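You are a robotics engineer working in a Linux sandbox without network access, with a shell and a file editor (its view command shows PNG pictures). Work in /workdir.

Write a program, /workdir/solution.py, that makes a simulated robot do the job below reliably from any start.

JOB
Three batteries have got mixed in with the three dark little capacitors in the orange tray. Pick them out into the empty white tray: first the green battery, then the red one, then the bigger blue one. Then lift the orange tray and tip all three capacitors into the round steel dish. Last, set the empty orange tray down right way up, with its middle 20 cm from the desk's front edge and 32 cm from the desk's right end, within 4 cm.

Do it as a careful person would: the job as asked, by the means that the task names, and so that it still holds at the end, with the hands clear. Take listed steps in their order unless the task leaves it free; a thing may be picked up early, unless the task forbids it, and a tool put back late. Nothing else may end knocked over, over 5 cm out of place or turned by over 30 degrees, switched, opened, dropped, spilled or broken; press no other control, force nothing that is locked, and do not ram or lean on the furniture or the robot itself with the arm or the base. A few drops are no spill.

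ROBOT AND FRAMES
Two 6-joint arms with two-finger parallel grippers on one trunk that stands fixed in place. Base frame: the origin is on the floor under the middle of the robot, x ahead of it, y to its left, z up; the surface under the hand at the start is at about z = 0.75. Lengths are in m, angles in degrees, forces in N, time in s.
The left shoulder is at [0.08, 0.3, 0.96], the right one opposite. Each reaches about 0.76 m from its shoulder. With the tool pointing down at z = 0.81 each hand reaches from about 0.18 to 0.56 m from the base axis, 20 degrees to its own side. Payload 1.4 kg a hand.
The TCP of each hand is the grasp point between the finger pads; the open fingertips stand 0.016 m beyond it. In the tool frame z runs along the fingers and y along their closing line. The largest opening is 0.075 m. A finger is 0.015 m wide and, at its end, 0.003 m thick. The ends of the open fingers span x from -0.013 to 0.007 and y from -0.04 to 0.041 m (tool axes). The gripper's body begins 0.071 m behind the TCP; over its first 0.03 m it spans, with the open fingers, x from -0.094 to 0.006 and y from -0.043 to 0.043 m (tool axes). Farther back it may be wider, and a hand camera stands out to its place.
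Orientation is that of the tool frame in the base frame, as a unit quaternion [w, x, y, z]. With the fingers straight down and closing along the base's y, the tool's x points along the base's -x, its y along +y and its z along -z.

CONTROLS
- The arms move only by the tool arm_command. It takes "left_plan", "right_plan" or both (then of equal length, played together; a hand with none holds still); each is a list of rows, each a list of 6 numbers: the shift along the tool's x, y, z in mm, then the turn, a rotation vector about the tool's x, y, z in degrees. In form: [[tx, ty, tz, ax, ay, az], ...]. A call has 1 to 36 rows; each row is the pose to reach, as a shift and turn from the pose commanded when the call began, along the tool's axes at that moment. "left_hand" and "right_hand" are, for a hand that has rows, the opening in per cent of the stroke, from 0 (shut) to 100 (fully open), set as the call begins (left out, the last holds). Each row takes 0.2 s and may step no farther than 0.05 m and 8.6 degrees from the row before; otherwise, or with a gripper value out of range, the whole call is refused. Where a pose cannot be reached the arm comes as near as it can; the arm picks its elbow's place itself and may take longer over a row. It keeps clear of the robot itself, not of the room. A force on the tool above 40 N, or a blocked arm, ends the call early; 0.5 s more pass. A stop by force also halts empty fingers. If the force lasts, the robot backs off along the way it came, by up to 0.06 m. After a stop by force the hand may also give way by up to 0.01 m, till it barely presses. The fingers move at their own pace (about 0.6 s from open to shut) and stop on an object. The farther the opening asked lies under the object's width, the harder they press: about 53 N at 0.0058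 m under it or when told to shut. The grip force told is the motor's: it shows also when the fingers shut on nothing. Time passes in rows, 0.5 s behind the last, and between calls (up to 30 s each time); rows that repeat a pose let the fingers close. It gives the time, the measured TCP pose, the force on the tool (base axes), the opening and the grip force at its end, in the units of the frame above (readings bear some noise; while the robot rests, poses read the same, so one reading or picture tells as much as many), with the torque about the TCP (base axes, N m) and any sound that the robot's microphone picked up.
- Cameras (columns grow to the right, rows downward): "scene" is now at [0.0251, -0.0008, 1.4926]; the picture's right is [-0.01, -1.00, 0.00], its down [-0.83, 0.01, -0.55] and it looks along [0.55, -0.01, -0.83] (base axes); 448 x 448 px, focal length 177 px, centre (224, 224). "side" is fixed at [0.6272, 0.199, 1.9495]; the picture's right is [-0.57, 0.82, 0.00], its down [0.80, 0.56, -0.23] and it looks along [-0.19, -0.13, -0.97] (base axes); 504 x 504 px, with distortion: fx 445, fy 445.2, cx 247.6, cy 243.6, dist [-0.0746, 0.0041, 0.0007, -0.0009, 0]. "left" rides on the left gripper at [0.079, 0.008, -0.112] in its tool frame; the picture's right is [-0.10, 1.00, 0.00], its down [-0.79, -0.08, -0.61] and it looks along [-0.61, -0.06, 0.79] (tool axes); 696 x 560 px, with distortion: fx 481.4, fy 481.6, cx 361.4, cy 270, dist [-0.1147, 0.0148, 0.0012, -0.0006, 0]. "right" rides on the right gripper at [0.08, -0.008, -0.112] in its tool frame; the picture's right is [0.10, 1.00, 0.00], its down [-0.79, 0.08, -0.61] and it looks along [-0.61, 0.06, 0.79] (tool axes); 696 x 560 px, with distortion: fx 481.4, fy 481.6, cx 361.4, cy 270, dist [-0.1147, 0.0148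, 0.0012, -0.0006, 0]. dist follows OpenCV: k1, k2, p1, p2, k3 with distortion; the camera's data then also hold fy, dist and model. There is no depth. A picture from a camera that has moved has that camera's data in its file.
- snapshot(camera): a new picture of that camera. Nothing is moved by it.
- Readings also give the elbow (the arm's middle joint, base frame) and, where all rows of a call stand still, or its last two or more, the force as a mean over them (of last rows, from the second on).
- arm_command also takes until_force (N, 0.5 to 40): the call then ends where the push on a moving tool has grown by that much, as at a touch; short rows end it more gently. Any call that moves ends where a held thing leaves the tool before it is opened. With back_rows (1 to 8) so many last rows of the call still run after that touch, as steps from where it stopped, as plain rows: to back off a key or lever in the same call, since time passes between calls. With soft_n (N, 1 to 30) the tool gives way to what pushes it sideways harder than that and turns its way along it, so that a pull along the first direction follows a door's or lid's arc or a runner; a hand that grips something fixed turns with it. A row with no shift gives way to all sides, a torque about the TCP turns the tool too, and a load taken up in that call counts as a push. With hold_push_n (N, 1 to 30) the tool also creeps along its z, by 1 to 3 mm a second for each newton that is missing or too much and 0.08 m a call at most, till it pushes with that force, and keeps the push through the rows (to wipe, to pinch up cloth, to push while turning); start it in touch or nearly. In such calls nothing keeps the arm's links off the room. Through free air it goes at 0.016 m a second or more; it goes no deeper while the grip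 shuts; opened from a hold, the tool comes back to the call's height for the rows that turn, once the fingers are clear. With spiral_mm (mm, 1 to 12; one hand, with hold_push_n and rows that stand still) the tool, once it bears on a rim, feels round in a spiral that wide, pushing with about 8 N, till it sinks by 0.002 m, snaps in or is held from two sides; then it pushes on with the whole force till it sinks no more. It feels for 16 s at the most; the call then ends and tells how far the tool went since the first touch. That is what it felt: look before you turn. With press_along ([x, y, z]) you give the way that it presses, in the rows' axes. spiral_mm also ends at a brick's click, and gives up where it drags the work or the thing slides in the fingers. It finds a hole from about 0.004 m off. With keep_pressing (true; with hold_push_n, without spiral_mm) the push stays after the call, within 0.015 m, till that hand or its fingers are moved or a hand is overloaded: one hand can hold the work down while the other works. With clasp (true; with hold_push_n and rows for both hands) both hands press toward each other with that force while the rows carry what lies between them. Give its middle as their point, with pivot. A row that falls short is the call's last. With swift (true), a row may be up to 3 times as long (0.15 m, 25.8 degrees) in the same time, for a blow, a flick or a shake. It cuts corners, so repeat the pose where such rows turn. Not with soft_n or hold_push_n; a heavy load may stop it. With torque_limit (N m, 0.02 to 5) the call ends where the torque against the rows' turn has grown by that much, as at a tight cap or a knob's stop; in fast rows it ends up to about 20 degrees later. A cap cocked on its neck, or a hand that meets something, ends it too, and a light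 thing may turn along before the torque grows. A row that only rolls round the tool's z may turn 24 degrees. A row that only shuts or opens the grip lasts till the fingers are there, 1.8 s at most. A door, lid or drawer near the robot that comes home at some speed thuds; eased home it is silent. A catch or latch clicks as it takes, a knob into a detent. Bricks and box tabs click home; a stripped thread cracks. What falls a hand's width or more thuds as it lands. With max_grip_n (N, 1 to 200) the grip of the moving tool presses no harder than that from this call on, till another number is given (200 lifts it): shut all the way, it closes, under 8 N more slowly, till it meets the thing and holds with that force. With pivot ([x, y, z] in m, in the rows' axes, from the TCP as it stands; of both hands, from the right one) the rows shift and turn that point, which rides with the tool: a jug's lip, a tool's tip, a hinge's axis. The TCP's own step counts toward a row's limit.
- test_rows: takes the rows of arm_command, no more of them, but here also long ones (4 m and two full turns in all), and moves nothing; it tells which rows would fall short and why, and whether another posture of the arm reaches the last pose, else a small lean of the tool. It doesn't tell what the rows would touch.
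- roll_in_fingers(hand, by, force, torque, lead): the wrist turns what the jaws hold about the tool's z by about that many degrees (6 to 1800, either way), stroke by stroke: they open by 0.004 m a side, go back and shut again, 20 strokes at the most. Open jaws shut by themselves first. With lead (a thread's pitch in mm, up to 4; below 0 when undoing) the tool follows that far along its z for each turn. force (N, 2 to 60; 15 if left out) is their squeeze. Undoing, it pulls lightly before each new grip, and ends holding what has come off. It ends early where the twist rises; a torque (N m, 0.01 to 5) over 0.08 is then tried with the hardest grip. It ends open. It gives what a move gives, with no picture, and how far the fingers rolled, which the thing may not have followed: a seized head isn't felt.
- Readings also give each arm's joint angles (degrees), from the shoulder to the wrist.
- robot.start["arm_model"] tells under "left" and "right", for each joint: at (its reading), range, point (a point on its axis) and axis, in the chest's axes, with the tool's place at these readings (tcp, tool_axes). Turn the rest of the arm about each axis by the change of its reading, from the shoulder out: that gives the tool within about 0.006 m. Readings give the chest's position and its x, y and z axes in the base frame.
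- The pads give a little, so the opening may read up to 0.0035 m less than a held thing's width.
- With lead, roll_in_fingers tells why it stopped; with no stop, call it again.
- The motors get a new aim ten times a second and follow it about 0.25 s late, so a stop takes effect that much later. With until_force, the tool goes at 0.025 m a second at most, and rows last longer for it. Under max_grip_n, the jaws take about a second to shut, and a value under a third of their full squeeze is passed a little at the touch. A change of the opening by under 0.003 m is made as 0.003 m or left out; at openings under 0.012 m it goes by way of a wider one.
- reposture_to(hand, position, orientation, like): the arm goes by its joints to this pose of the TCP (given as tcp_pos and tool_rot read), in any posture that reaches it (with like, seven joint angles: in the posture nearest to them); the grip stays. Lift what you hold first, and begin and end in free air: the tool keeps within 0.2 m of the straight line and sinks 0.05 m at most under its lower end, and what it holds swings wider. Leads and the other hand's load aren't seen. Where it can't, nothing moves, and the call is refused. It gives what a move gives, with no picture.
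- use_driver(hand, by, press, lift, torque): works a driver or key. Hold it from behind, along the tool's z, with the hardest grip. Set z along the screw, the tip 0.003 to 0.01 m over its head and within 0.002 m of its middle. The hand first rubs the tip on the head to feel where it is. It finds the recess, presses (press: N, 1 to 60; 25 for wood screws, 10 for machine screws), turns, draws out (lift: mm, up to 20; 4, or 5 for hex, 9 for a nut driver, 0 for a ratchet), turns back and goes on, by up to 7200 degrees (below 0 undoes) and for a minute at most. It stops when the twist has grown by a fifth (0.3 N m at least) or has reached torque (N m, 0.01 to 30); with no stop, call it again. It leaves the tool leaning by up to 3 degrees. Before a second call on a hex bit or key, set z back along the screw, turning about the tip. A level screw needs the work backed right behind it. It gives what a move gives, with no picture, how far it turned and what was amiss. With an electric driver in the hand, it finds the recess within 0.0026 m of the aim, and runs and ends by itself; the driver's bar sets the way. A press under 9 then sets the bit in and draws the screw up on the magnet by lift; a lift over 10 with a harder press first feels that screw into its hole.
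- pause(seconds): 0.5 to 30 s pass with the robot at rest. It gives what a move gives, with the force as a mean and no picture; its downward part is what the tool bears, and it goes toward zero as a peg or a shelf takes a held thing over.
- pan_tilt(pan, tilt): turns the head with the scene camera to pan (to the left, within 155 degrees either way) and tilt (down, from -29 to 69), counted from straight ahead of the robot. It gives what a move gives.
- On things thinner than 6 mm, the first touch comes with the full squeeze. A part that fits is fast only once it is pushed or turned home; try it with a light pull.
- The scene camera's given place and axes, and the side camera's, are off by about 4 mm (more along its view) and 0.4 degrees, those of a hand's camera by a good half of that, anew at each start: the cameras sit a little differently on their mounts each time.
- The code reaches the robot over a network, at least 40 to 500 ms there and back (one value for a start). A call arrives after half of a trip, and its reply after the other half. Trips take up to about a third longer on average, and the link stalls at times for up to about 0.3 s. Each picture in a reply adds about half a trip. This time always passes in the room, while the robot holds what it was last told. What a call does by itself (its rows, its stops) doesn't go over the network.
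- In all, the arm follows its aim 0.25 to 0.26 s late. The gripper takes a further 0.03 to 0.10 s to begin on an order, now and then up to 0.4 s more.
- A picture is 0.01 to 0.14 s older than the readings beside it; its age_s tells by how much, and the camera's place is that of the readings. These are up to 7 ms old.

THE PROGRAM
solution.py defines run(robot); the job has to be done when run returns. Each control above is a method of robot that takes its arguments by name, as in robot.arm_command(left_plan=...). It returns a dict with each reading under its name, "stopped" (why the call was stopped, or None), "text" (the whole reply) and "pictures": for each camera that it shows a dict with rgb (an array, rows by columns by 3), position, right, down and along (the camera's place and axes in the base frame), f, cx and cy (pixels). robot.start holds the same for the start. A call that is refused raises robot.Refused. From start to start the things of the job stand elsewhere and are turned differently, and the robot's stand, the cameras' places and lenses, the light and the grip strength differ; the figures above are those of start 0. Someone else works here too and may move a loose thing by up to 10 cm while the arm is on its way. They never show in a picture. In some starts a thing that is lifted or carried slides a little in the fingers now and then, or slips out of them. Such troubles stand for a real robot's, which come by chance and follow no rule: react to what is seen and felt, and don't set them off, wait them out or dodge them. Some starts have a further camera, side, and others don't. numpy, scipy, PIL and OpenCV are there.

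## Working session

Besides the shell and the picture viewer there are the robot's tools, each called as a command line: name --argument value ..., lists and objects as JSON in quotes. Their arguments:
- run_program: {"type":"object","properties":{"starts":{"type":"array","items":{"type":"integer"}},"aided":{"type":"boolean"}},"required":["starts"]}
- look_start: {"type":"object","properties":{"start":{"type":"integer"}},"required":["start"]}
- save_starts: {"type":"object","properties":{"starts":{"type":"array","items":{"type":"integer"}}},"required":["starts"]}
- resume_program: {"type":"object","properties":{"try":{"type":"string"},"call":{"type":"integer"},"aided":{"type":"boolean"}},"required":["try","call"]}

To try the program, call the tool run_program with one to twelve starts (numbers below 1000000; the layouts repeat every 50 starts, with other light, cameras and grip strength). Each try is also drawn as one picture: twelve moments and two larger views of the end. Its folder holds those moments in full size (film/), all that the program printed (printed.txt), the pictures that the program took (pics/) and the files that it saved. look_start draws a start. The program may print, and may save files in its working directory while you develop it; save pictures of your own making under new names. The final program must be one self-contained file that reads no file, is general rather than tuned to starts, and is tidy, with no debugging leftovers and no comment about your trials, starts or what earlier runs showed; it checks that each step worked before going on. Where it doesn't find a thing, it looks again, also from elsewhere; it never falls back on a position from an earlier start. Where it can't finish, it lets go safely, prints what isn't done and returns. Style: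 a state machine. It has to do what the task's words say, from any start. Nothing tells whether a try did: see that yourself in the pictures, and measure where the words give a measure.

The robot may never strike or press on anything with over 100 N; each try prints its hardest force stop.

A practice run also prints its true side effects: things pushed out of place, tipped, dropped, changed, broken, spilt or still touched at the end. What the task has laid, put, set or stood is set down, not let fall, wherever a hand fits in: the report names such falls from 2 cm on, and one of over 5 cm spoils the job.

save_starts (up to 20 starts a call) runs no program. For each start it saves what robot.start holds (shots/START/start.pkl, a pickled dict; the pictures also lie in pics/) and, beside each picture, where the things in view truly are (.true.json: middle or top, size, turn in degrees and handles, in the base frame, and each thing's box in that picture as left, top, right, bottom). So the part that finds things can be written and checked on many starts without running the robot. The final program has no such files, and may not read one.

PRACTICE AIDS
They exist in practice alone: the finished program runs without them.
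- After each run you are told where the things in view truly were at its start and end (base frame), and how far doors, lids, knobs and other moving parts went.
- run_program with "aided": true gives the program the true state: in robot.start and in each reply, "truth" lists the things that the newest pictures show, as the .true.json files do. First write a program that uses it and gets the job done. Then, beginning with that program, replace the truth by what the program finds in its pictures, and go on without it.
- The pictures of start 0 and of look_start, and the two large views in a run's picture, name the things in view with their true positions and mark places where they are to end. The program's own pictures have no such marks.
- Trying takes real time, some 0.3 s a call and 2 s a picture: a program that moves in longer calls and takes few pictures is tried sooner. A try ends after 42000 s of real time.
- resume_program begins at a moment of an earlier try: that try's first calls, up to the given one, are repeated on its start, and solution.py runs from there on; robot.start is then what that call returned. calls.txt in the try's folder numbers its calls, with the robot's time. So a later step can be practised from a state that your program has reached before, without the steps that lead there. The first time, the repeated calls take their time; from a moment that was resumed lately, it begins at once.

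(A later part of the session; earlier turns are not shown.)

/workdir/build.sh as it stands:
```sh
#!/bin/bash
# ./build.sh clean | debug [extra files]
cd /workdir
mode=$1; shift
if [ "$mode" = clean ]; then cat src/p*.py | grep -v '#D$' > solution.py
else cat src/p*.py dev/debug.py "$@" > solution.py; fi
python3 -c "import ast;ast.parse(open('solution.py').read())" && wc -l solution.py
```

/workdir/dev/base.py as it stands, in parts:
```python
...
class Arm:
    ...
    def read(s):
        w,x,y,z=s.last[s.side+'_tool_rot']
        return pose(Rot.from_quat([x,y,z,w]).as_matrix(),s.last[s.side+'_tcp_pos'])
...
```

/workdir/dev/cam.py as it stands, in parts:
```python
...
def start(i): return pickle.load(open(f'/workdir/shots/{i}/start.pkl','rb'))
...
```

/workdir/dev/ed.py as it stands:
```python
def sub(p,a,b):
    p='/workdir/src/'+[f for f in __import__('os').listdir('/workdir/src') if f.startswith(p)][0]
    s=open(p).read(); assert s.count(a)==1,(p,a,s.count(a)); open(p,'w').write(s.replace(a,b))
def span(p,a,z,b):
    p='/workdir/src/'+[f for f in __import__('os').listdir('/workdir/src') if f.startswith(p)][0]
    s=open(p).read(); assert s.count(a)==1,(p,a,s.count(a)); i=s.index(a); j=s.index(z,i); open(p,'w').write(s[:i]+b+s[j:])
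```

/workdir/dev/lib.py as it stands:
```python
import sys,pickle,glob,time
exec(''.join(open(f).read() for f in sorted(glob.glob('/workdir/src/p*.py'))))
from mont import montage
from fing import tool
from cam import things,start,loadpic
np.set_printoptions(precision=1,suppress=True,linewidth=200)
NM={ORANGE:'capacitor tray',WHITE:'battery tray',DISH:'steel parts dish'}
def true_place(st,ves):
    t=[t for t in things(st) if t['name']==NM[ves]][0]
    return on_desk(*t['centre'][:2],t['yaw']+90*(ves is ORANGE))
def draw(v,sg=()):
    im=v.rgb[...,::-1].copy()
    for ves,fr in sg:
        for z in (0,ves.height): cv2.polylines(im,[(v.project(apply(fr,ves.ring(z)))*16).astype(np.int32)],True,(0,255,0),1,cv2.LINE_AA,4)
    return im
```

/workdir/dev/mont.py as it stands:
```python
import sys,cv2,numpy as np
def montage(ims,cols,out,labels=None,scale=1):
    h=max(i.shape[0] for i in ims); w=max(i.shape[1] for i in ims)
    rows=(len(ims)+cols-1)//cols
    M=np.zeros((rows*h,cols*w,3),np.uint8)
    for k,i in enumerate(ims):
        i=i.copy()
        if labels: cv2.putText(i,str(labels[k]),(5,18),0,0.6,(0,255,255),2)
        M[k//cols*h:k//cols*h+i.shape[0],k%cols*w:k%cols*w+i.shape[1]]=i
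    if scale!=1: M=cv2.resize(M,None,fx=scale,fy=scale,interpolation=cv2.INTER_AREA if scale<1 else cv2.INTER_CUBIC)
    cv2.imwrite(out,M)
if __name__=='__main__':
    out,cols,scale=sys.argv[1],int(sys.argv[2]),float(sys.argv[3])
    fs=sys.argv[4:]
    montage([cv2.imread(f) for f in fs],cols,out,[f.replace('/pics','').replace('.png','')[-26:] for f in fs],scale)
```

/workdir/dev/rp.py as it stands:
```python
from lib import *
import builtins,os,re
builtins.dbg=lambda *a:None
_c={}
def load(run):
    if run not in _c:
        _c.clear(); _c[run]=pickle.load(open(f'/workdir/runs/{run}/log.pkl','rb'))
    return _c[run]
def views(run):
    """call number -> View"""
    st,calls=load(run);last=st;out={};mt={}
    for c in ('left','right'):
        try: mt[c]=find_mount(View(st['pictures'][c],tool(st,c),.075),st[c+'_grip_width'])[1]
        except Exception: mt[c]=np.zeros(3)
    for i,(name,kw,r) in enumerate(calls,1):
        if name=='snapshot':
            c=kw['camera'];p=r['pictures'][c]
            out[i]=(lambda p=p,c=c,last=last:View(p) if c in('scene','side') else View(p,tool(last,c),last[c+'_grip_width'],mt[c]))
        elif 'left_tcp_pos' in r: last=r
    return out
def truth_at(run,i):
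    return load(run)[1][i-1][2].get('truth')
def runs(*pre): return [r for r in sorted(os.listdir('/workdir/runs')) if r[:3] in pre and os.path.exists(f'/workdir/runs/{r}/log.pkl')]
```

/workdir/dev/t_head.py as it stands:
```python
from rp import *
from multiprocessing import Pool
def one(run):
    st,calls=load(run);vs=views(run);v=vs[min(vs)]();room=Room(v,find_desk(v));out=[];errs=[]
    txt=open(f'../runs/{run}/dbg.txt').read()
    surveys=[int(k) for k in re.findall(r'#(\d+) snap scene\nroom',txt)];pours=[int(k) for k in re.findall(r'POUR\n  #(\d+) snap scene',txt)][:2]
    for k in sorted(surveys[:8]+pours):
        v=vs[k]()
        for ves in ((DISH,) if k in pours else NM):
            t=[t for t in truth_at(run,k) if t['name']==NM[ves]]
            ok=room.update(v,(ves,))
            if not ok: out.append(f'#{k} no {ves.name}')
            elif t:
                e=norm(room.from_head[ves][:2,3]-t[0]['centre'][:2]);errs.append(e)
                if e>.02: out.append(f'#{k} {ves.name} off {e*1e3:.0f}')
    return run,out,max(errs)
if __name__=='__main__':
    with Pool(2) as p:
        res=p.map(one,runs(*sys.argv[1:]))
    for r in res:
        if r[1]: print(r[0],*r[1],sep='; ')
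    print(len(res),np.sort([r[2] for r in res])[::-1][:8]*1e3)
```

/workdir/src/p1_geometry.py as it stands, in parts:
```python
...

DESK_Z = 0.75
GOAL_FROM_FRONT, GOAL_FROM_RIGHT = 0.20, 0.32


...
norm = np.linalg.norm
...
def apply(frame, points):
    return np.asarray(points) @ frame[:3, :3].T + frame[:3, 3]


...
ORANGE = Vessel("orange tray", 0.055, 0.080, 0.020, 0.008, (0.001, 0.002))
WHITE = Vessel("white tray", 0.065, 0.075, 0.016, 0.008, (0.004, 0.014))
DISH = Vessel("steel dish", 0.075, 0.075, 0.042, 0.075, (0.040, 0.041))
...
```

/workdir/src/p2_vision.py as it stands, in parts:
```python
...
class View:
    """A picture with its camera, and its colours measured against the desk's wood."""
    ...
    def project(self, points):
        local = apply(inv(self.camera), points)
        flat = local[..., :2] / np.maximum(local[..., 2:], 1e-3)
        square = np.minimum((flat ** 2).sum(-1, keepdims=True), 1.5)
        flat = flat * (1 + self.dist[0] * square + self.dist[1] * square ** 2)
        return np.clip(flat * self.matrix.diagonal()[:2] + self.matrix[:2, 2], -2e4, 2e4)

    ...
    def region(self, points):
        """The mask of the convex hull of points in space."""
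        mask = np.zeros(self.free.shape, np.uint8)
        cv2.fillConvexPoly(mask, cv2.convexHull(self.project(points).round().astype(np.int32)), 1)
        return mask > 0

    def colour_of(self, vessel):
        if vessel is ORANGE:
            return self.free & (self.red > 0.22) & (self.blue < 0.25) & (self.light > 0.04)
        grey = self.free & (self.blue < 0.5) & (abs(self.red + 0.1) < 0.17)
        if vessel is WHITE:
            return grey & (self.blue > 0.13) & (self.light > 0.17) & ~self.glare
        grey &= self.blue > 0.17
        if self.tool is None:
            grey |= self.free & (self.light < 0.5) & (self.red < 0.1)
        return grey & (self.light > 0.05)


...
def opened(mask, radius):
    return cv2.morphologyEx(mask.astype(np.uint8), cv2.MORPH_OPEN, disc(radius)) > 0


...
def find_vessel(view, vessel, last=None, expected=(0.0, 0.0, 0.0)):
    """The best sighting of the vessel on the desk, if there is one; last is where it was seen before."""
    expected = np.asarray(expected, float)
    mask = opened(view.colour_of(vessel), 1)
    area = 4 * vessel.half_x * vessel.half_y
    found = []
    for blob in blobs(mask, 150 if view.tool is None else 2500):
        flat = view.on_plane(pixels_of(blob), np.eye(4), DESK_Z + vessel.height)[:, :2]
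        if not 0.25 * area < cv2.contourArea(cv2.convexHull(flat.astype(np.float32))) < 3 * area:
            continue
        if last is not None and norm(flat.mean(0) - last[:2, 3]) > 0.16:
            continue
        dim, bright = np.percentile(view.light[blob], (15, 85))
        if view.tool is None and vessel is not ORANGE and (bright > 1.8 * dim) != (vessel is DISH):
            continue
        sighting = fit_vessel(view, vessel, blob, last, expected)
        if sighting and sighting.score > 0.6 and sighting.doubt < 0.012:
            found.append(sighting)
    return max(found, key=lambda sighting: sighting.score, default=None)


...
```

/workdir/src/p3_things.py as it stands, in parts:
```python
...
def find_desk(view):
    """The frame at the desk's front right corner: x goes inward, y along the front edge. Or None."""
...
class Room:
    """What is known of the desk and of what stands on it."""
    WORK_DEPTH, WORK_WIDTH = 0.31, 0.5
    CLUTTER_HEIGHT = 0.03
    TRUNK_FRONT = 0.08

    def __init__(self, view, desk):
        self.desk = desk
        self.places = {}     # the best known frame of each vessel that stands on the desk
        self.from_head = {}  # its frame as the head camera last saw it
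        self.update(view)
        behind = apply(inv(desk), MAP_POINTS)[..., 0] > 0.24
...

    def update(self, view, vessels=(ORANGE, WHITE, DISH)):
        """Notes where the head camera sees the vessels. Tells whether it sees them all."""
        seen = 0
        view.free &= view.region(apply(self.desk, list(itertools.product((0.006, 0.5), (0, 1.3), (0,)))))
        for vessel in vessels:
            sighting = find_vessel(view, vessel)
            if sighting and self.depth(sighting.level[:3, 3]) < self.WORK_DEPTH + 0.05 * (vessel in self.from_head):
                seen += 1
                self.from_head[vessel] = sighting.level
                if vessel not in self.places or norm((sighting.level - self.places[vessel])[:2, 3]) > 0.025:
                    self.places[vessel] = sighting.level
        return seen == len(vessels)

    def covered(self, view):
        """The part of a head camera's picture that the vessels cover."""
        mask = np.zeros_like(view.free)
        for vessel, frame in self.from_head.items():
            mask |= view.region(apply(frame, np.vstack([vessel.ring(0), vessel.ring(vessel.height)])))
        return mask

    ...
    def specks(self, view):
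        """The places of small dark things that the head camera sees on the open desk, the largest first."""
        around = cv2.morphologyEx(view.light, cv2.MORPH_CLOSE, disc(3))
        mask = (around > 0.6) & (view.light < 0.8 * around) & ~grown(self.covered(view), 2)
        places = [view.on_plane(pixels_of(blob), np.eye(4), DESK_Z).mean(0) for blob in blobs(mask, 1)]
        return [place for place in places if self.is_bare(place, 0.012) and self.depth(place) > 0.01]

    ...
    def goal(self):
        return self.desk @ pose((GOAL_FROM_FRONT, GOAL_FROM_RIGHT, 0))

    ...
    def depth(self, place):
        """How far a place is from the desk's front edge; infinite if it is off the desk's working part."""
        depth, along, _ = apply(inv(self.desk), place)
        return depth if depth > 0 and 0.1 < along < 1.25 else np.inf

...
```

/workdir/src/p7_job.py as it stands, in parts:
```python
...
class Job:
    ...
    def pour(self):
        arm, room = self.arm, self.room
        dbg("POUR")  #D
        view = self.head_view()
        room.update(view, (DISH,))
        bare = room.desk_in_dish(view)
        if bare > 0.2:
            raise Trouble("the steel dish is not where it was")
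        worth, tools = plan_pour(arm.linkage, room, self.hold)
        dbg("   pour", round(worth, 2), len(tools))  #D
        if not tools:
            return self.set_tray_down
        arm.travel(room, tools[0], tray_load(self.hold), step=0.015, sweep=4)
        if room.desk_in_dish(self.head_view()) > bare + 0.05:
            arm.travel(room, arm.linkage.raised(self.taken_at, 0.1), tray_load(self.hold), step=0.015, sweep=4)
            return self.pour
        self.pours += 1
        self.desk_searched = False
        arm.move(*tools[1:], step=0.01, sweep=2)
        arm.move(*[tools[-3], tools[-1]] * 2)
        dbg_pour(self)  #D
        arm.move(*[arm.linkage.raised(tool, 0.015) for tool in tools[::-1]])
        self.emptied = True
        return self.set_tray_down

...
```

```bash
cd /workdir/dev && cat > /tmp/e.py <<'EOF'
from ed import *
sub('p2','''            grey |= self.free & (self.light < 0.5) & (self.red < 0.1)
''','''            washed_out_wood = self.glare & (self.rgb[..., 2] < 242)
            grey = (grey & ~washed_out_wood) | (self.free & (self.light < 0.5) & (self.red < 0.1))
''')
sub('p2','''        if last is not None and norm(flat.mean(0) - last[:2, 3]) > 0.16:
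''','''        if abs(flat[:, 1].mean()) > WORK_WIDTH if last is None else norm(flat.mean(0) - last[:2, 3]) > 0.16:
''')
sub('p1','''DESK_Z = 0.75
''','''DESK_Z = 0.75
WORK_DEPTH, WORK_WIDTH = 0.31, 0.54  # loose things are looked for so far from the desk's edge and to either side
''')
sub('p3','''    WORK_DEPTH, WORK_WIDTH = 0.31, 0.5
''','')
s=open('../src/p3_things.py').read().replace('self.WORK_','WORK_');open('../src/p3_things.py','w').write(s)
EOF
./py /tmp/e.py; time ./py t_head2.py; cat > /tmp/v.py <<'EOF'
from rp import *
E={(e[0][:3]+e[0][9:],e[1]):e for e in pickle.load(open('/tmp/heads.pkl','rb'))};ims=[]
for key in (('01219',3),('01642',3),('0091',3),('0105',3)):
    v=View(E[key][2]);room=Room(v,find_desk(v));m=opened(v.colour_of(DISH),1)
    u=v.project(room.places[DISH][:3,3]).astype(int);w=np.s_[u[1]-40:u[1]+30,u[0]-40:u[0]+40]
    a=v.rgb[w][...,::-1];b=a.copy();b[m[w]]=(0,255,0);b[~m[w]&~v.wood[w]]=(255,0,255)
    ims.append(cv2.resize(np.vstack([a,b]),None,fx=4,fy=4,interpolation=cv2.INTER_NEAREST))
cv2.imwrite('/tmp/a.png',np.hstack(ims))
EOF
./py /tmp/v.py; ./py - <<'EOF'
from lib import *
print('white y',np.sort([true_place(s,WHITE)[1,3] for s in range(50)])[[0,-3,-2,-1]]*1e3)
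EOF
```

```text
114 no desk []
orange tray low [('01636', 390, 0.68), ('0086', 3, 0.77), ('0076', 3, 0.78), ('0096', 3, 0.78), ('0106', 3, 0.78), ('01011', 3, 0.8), ('0093', 3, 0.81)]
    off [('01636', 390, 47), ('01329', 131, 12), ('01429', 153, 12), ('0108', 3, 11), ('01214', 148, 11)]
white tray low [('0076', 3, 0.85), ('0086', 3, 0.85), ('0096', 3, 0.85), ('0106', 3, 0.85), ('01213', 3, 0.85), ('01426', 151, 0.86), ('01524', 19, 0.86)]
    off [('0108', 3, 15), ('01324', 3, 15), ('01324', 130, 15), ('01424', 3, 15), ('01424', 172, 15)]
steel dish low [('01323', 3, 0.0), ('01643', 3, 0.0), ('01643', 235, 0.0), ('01642', 3, 0.71), ('01636', 390, 0.74), ('01011', 3, 0.75), ('0091', 3, 0.77)]
    off [('01642', 182, 13), ('01216', 3, 12), ('01216', 125, 12), ('01642', 3, 12), ('01213', 3, 11)]
glare [('01219', 0.37), ('01219', 0.36), ('01220', 0.34), ('01220', 0.31), ('01637', 0.25), ('01331', 0.21), ('01635', 0.21), ('01637', 0.2)]
white y [264. 475. 476. 494.]
real	0m32.678s
user	1m2.674s
sys	0m0.377s
```

```bash
cd /workdir/dev && cat > /tmp/e.py <<'EOF'
from ed import *
sub('p2','self.glare & (self.rgb[..., 2] < 242)','self.glare & (self.rgb[..., 2] < 245) & (self.blue < 0.24)')
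sub('p1','0.31, 0.54  #','0.31, 0.60  #')
EOF
./py /tmp/e.py; time ./py t_head2.py | grep -A1 steel; sed -i "s/('0091',3),('0105',3)/('01643',3),('01011',3)/" /tmp/v.py; ./py /tmp/v.py
```

```text
steel dish low [('01642', 3, 0.71), ('01636', 390, 0.74), ('0091', 3, 0.77), ('01642', 182, 0.78), ('0105', 3, 0.8), ('01636', 3, 0.82), ('01213', 137, 0.84)]
    off [('01642', 182, 13), ('01216', 3, 12), ('01216', 125, 12), ('01642', 3, 12), ('01213', 3, 11)]
real	0m31.443s
user	0m58.203s
sys	0m0.389s
```

View /tmp/a.png

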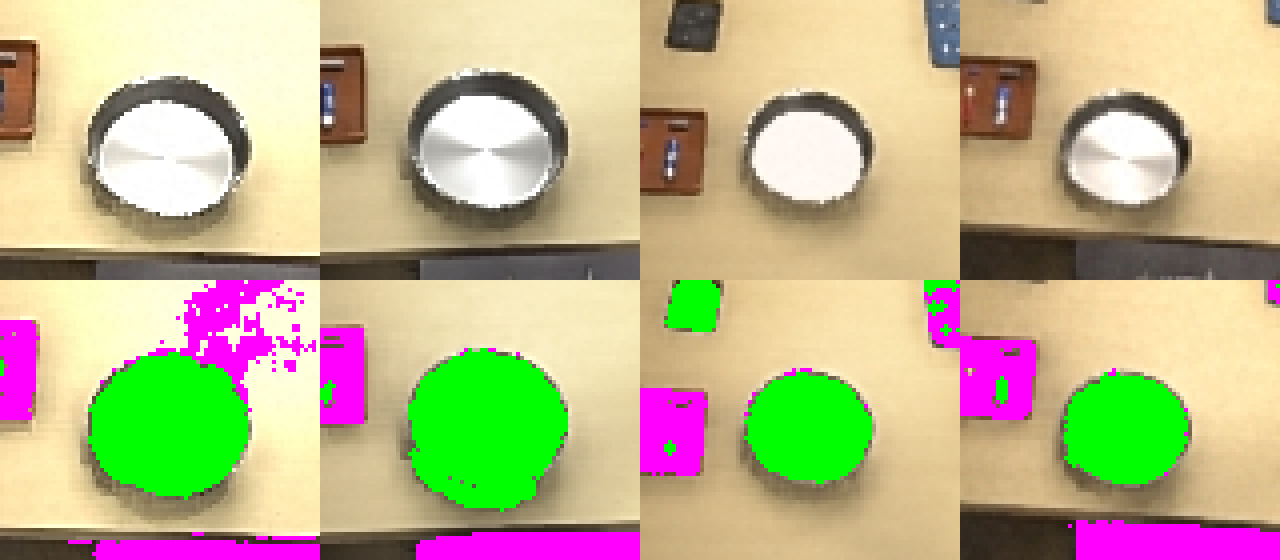

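save_starts --starts '[200,201,202,203,204,205,206,207,208,209,210,211,212,213,214,215,216,217,218,219]'

```text
shots/200: start.pkl, pics/000_scene.true.json, pics/000_right.true.json, pics/000_left.true.json, pics/000_side.true.json
shots/201: start.pkl, pics/000_scene.true.json, pics/000_right.true.json, pics/000_left.true.json, pics/000_side.true.json
shots/202: start.pkl, pics/000_scene.true.json, pics/000_right.true.json, pics/000_left.true.json, pics/000_side.true.json
shots/203: start.pkl, pics/000_scene.true.json, pics/000_right.true.json, pics/000_left.true.json, pics/000_side.true.json
shots/204: start.pkl, pics/000_scene.true.json, pics/000_right.true.json, pics/000_left.true.json, pics/000_side.true.json
shots/205: start.pkl, pics/000_scene.true.json, pics/000_right.true.json, pics/000_left.true.json, pics/000_side.true.json
shots/206: start.pkl, pics/000_scene.true.json, pics/000_right.true.json, pics/000_left.true.json, pics/000_side.true.json
shots/207: start.pkl, pics/000_scene.true.json, pics/000_right.true.json, pics/000_left.true.json, pics/000_side.true.json
shots/208: start.pkl, pics/000_scene.true.json, pics/000_right.true.json, pics/000_left.true.json, pics/000_side.true.json
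shots/209: start.pkl, pics/000_scene.true.json, pics/000_right.true.json, pics/000_left.true.json, pics/000_side.true.json
shots/210: start.pkl, pics/000_scene.true.json, pics/000_right.true.json, pics/000_left.true.json, pics/000_side.true.json
shots/211: start.pkl, pics/000_scene.true.json, pics/000_right.true.json, pics/000_left.true.json, pics/000_side.true.json
shots/212: start.pkl, pics/000_scene.true.json, pics/000_right.true.json, pics/000_left.true.json, pics/000_side.true.json
shots/213: start.pkl, pics/000_scene.true.json, pics/000_right.true.json, pics/000_left.true.json, pics/000_side.true.json
shots/214: start.pkl, pics/000_scene.true.json, pics/000_right.true.json, pics/000_left.true.json, pics/000_side.true.json
shots/215: start.pkl, pics/000_scene.true.json, pics/000_right.true.json, pics/000_left.true.json, pics/000_side.true.json
shots/216: start.pkl, pics/000_scene.true.json, pics/000_right.true.json, pics/000_left.true.json, pics/000_side.true.json
shots/217: start.pkl, pics/000_scene.true.json, pics/000_right.true.json, pics/000_left.true.json, pics/000_side.true.json
shots/218: start.pkl, pics/000_scene.true.json, pics/000_right.true.json, pics/000_left.true.json, pics/000_side.true.json
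shots/219: start.pkl, pics/000_scene.true.json, pics/000_right.true.json, pics/000_left.true.json, pics/000_side.true.json
```

save_starts --starts '[220,221,222,223,224,225,226,227,228,229,230,231,232,233,234,235,236,237,238,239]'

```text
shots/220: start.pkl, pics/000_scene.true.json, pics/000_right.true.json, pics/000_left.true.json, pics/000_side.true.json
shots/221: start.pkl, pics/000_scene.true.json, pics/000_right.true.json, pics/000_left.true.json, pics/000_side.true.json
shots/222: start.pkl, pics/000_scene.true.json, pics/000_right.true.json, pics/000_left.true.json, pics/000_side.true.json
shots/223: start.pkl, pics/000_scene.true.json, pics/000_right.true.json, pics/000_left.true.json, pics/000_side.true.json
shots/224: start.pkl, pics/000_scene.true.json, pics/000_right.true.json, pics/000_left.true.json, pics/000_side.true.json
shots/225: start.pkl, pics/000_scene.true.json, pics/000_right.true.json, pics/000_left.true.json, pics/000_side.true.json
shots/226: start.pkl, pics/000_scene.true.json, pics/000_right.true.json, pics/000_left.true.json, pics/000_side.true.json
shots/227: start.pkl, pics/000_scene.true.json, pics/000_right.true.json, pics/000_left.true.json, pics/000_side.true.json
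shots/228: start.pkl, pics/000_scene.true.json, pics/000_right.true.json, pics/000_left.true.json, pics/000_side.true.json
shots/229: start.pkl, pics/000_scene.true.json, pics/000_right.true.json, pics/000_left.true.json, pics/000_side.true.json
shots/230: start.pkl, pics/000_scene.true.json, pics/000_right.true.json, pics/000_left.true.json, pics/000_side.true.json
shots/231: start.pkl, pics/000_scene.true.json, pics/000_right.true.json, pics/000_left.true.json, pics/000_side.true.json
shots/232: start.pkl, pics/000_scene.true.json, pics/000_right.true.json, pics/000_left.true.json, pics/000_side.true.json
shots/233: start.pkl, pics/000_scene.true.json, pics/000_right.true.json, pics/000_left.true.json, pics/000_side.true.json
shots/234: start.pkl, pics/000_scene.true.json, pics/000_right.true.json, pics/000_left.true.json, pics/000_side.true.json
shots/235: start.pkl, pics/000_scene.true.json, pics/000_right.true.json, pics/000_left.true.json, pics/000_side.true.json
shots/236: start.pkl, pics/000_scene.true.json, pics/000_right.true.json, pics/000_left.true.json, pics/000_side.true.json
shots/237: start.pkl, pics/000_scene.true.json, pics/000_right.true.json, pics/000_left.true.json, pics/000_side.true.json
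shots/238: start.pkl, pics/000_scene.true.json, pics/000_right.true.json, pics/000_left.true.json, pics/000_side.true.json
shots/239: start.pkl, pics/000_scene.true.json, pics/000_right.true.json, pics/000_left.true.json, pics/000_side.true.json
```

save_starts --starts '[240,241,242,243,244,245,246,247,248,249,250,251,252,253,254,255,256,257,258,259]'

```text
shots/240: start.pkl, pics/000_scene.true.json, pics/000_right.true.json, pics/000_left.true.json, pics/000_side.true.json
shots/241: start.pkl, pics/000_scene.true.json, pics/000_right.true.json, pics/000_left.true.json, pics/000_side.true.json
shots/242: start.pkl, pics/000_scene.true.json, pics/000_right.true.json, pics/000_left.true.json, pics/000_side.true.json
shots/243: start.pkl, pics/000_scene.true.json, pics/000_right.true.json, pics/000_left.true.json, pics/000_side.true.json
shots/244: start.pkl, pics/000_scene.true.json, pics/000_right.true.json, pics/000_left.true.json, pics/000_side.true.json
shots/245: start.pkl, pics/000_scene.true.json, pics/000_right.true.json, pics/000_left.true.json, pics/000_side.true.json
shots/246: start.pkl, pics/000_scene.true.json, pics/000_right.true.json, pics/000_left.true.json, pics/000_side.true.json
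shots/247: start.pkl, pics/000_scene.true.json, pics/000_right.true.json, pics/000_left.true.json, pics/000_side.true.json
shots/248: start.pkl, pics/000_scene.true.json, pics/000_right.true.json, pics/000_left.true.json, pics/000_side.true.json
shots/249: start.pkl, pics/000_scene.true.json, pics/000_right.true.json, pics/000_left.true.json, pics/000_side.true.json
shots/250: start.pkl, pics/000_scene.true.json, pics/000_right.true.json, pics/000_left.true.json, pics/000_side.true.json
shots/251: start.pkl, pics/000_scene.true.json, pics/000_right.true.json, pics/000_left.true.json, pics/000_side.true.json
shots/252: start.pkl, pics/000_scene.true.json, pics/000_right.true.json, pics/000_left.true.json, pics/000_side.true.json
shots/253: start.pkl, pics/000_scene.true.json, pics/000_right.true.json, pics/000_left.true.json, pics/000_side.true.json
shots/254: start.pkl, pics/000_scene.true.json, pics/000_right.true.json, pics/000_left.true.json, pics/000_side.true.json
shots/255: start.pkl, pics/000_scene.true.json, pics/000_right.true.json, pics/000_left.true.json, pics/000_side.true.json
shots/256: start.pkl, pics/000_scene.true.json, pics/000_right.true.json, pics/000_left.true.json, pics/000_side.true.json
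shots/257: start.pkl, pics/000_scene.true.json, pics/000_right.true.json, pics/000_left.true.json, pics/000_side.true.json
shots/258: start.pkl, pics/000_scene.true.json, pics/000_right.true.json, pics/000_left.true.json, pics/000_side.true.json
shots/259: start.pkl, pics/000_scene.true.json, pics/000_right.true.json, pics/000_left.true.json, pics/000_side.true.json
```

```bash
cd /workdir/dev && cat cam.py | head -30; cat > t_head3.py <<'EOF'
from lib import *
from multiprocessing import Pool
import os,builtins
builtins.dbg=lambda *a:None
def one(st):
    s=start(st);v=View(s['pictures']['scene']);desk=find_desk(v)
    if desk is None: return st,None
    room=Room(v,desk);res={}
    for ves in (ORANGE,DISH):
        t=true_place(st,ves);g=find_vessel(v,ves)
        res[ves.name]=(round(float(g.score),2),round(norm((g.level-t)[:2,3])*1e3)) if g else (0,0)
    o=true_place(st,ORANGE)[:2,3]
    return st,res,round(float(v.glare[v.free].mean()),2),round(norm(room.goal[:2,3]-o-(.03,-.38))*1e3),len(room.specks(v))
if __name__=='__main__':
    with Pool(2) as p: R=p.map(one,sorted(map(int,os.listdir('../shots'))))
    print(len(R),'no desk',[r[0] for r in R if r[1] is None]);R=[r for r in R if r[1]]
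    for ves in (ORANGE,DISH):
        print(ves.name,'low',[(r[0],r[1][ves.name][0]) for r in sorted(R,key=lambda r:r[1][ves.name][0])[:14]])
        print('    off',[(r[0],r[1][ves.name][1]) for r in sorted(R,key=lambda r:-r[1][ves.name][1])[:5]])
    print('glare',[(r[0],r[2]) for r in sorted(R,key=lambda r:-r[2])[:8]])
    print('goal',[(r[0],r[3]) for r in sorted(R,key=lambda r:-r[3])[:8]])
EOF
time ./py t_head3.py
```

```text
import numpy as np,cv2,pickle,json,glob
def project(pic,P):
    R=np.array([pic['right'],pic['down'],pic['along']]);q=(np.asarray(P)-pic['position'])@R.T
    x,y=q[...,0]/q[...,2],q[...,1]/q[...,2]
    k1,k2,p1,p2,k3=pic.get('dist',[0]*5)
    r=x*x+y*y;g=1+k1*r+k2*r*r+k3*r**3
    return np.stack([pic['f']*(x*g+2*p1*x*y+p2*(r+2*x*x))+pic['cx'],pic.get('fy',pic['f'])*(y*g+p1*(r+2*y*y)+2*p2*x*y)+pic['cy']],-1)
def top(pic,x0,x1,y0,y1,z=.75,res=.002):
    X,Y=np.meshgrid(np.arange(x1,x0,-res),np.arange(y1,y0,-res),indexing='ij')
    uv=project(pic,np.stack([X,Y,X*0+z],-1)).astype(np.float32)
    return cv2.remap(np.ascontiguousarray(pic['rgb'][...,::-1]),uv[...,0],uv[...,1],cv2.INTER_CUBIC)
def things(i):
    out=[]
    for f in glob.glob(f'/workdir/shots/{i}/pics/*.true.json'):
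        for t in json.load(open(f))['things']:
            t.pop('box',None)
            if t not in out: out.append(t)
    return out
def start(i): return pickle.load(open(f'/workdir/shots/{i}/start.pkl','rb'))
def loadpic(f):
    p=json.load(open(f[:-4]+'.json'));p['rgb']=cv2.imread(f)[...,::-1].copy();return p
120 no desk [0, 7, 13, 21, 22, 23, 33, 38, 40, 49, 50, 200, 208, 222, 223, 228, 249, 250]
orange tray low [(216, 0.74), (8, 0.75), (56, 0.75), (58, 0.75), (213, 0.77), (6, 0.78), (45, 0.79), (47, 0.79), (210, 0.8), (3, 0.81), (11, 0.81), (31, 0.81), (35, 0.81), (51, 0.81)]
    off [(230, 20), (52, 14), (243, 14), (238, 13), (45, 12)]
steel dish low [(34, 0.68), (236, 0.73), (235, 0.76), (36, 0.8), (39, 0.81), (205, 0.81), (206, 0.81), (42, 0.84), (43, 0.85), (58, 0.85), (220, 0.85), (11, 0.86), (47, 0.86), (203, 0.86)]
    off [(213, 16), (230, 16), (236, 15), (210, 13), (243, 13)]
glare [(19, 0.3), (224, 0.27), (20, 0.25), (37, 0.24), (215, 0.24), (254, 0.24), (54, 0.23), (45, 0.21)]
goal [(8, 41), (58, 36), (240, 23), (258, 22), (221, 21), (239, 18), (27, 17), (36, 17)]
real	0m47.541s
user	1m26.543s
sys	0m4.555s
```

```bash
cd /workdir/dev && cat > /tmp/e.py <<'EOF'
from ed import *
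sub('p2','(self.free & (self.light < 0.5) & (self.red < 0.1))','(self.free & (self.light < 0.5) & (self.red < 0.1) & (self.blue > 0.06))')
EOF
./py /tmp/e.py; ./py t_head3.py | grep -A1 steel;  ./py t_head2.py | grep -A1 steel
```

```text
steel dish low [(6, 0.81), (31, 0.82), (204, 0.82), (256, 0.82), (58, 0.83), (258, 0.83), (11, 0.84), (26, 0.84), (43, 0.84), (51, 0.84), (8, 0.85), (24, 0.85), (34, 0.85), (216, 0.85)]
    off [(213, 16), (230, 16), (243, 13), (253, 13), (210, 12)]
steel dish low [('0096', 3, 0.8), ('0076', 3, 0.81), ('0086', 3, 0.81), ('0106', 3, 0.81), ('01331', 3, 0.83), ('01526', 3, 0.83), ('01526', 31, 0.83)]
    off [('0092', 3, 11), ('0102', 3, 11), ('01213', 3, 11), ('01213', 137, 11), ('01216', 3, 11)]
```

```bash
cd /workdir/dev && cat > /tmp/e.py <<'EOF'
from ed import *
span('p3','    def update(self, view','    def covered(','''    def note(self, view, vessel, last=None):
        """Notes where the head camera sees a vessel. Tells whether it does."""
        view.free &= view.region(apply(self.desk, list(itertools.product((0.006, 0.5), (0, 1.3), (0,)))))
        sighting = find_vessel(view, vessel, last)
        if sighting is None or self.depth(sighting.level[:3, 3]) > WORK_DEPTH + 0.05 * (vessel in self.from_head):
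            return False
        self.from_head[vessel] = sighting.level
        if vessel not in self.places or norm((sighting.level - self.places[vessel])[:2, 3]) > 0.025:
            self.places[vessel] = sighting.level
        return True

    def update(self, view):
        """Tells whether the head camera sees all the vessels."""
        return all([self.note(view, vessel) for vessel in (ORANGE, WHITE, DISH)])

''')
sub('p7','room.update(view, (DISH,))','room.note(view, DISH, room.places[DISH])')
EOF
./py /tmp/e.py; sed -i 's/room.update(v,(ves,))/room.note(v,ves)/' t_head.py; cd ..; ./build.sh debug
```

```text
1603 solution.py
```

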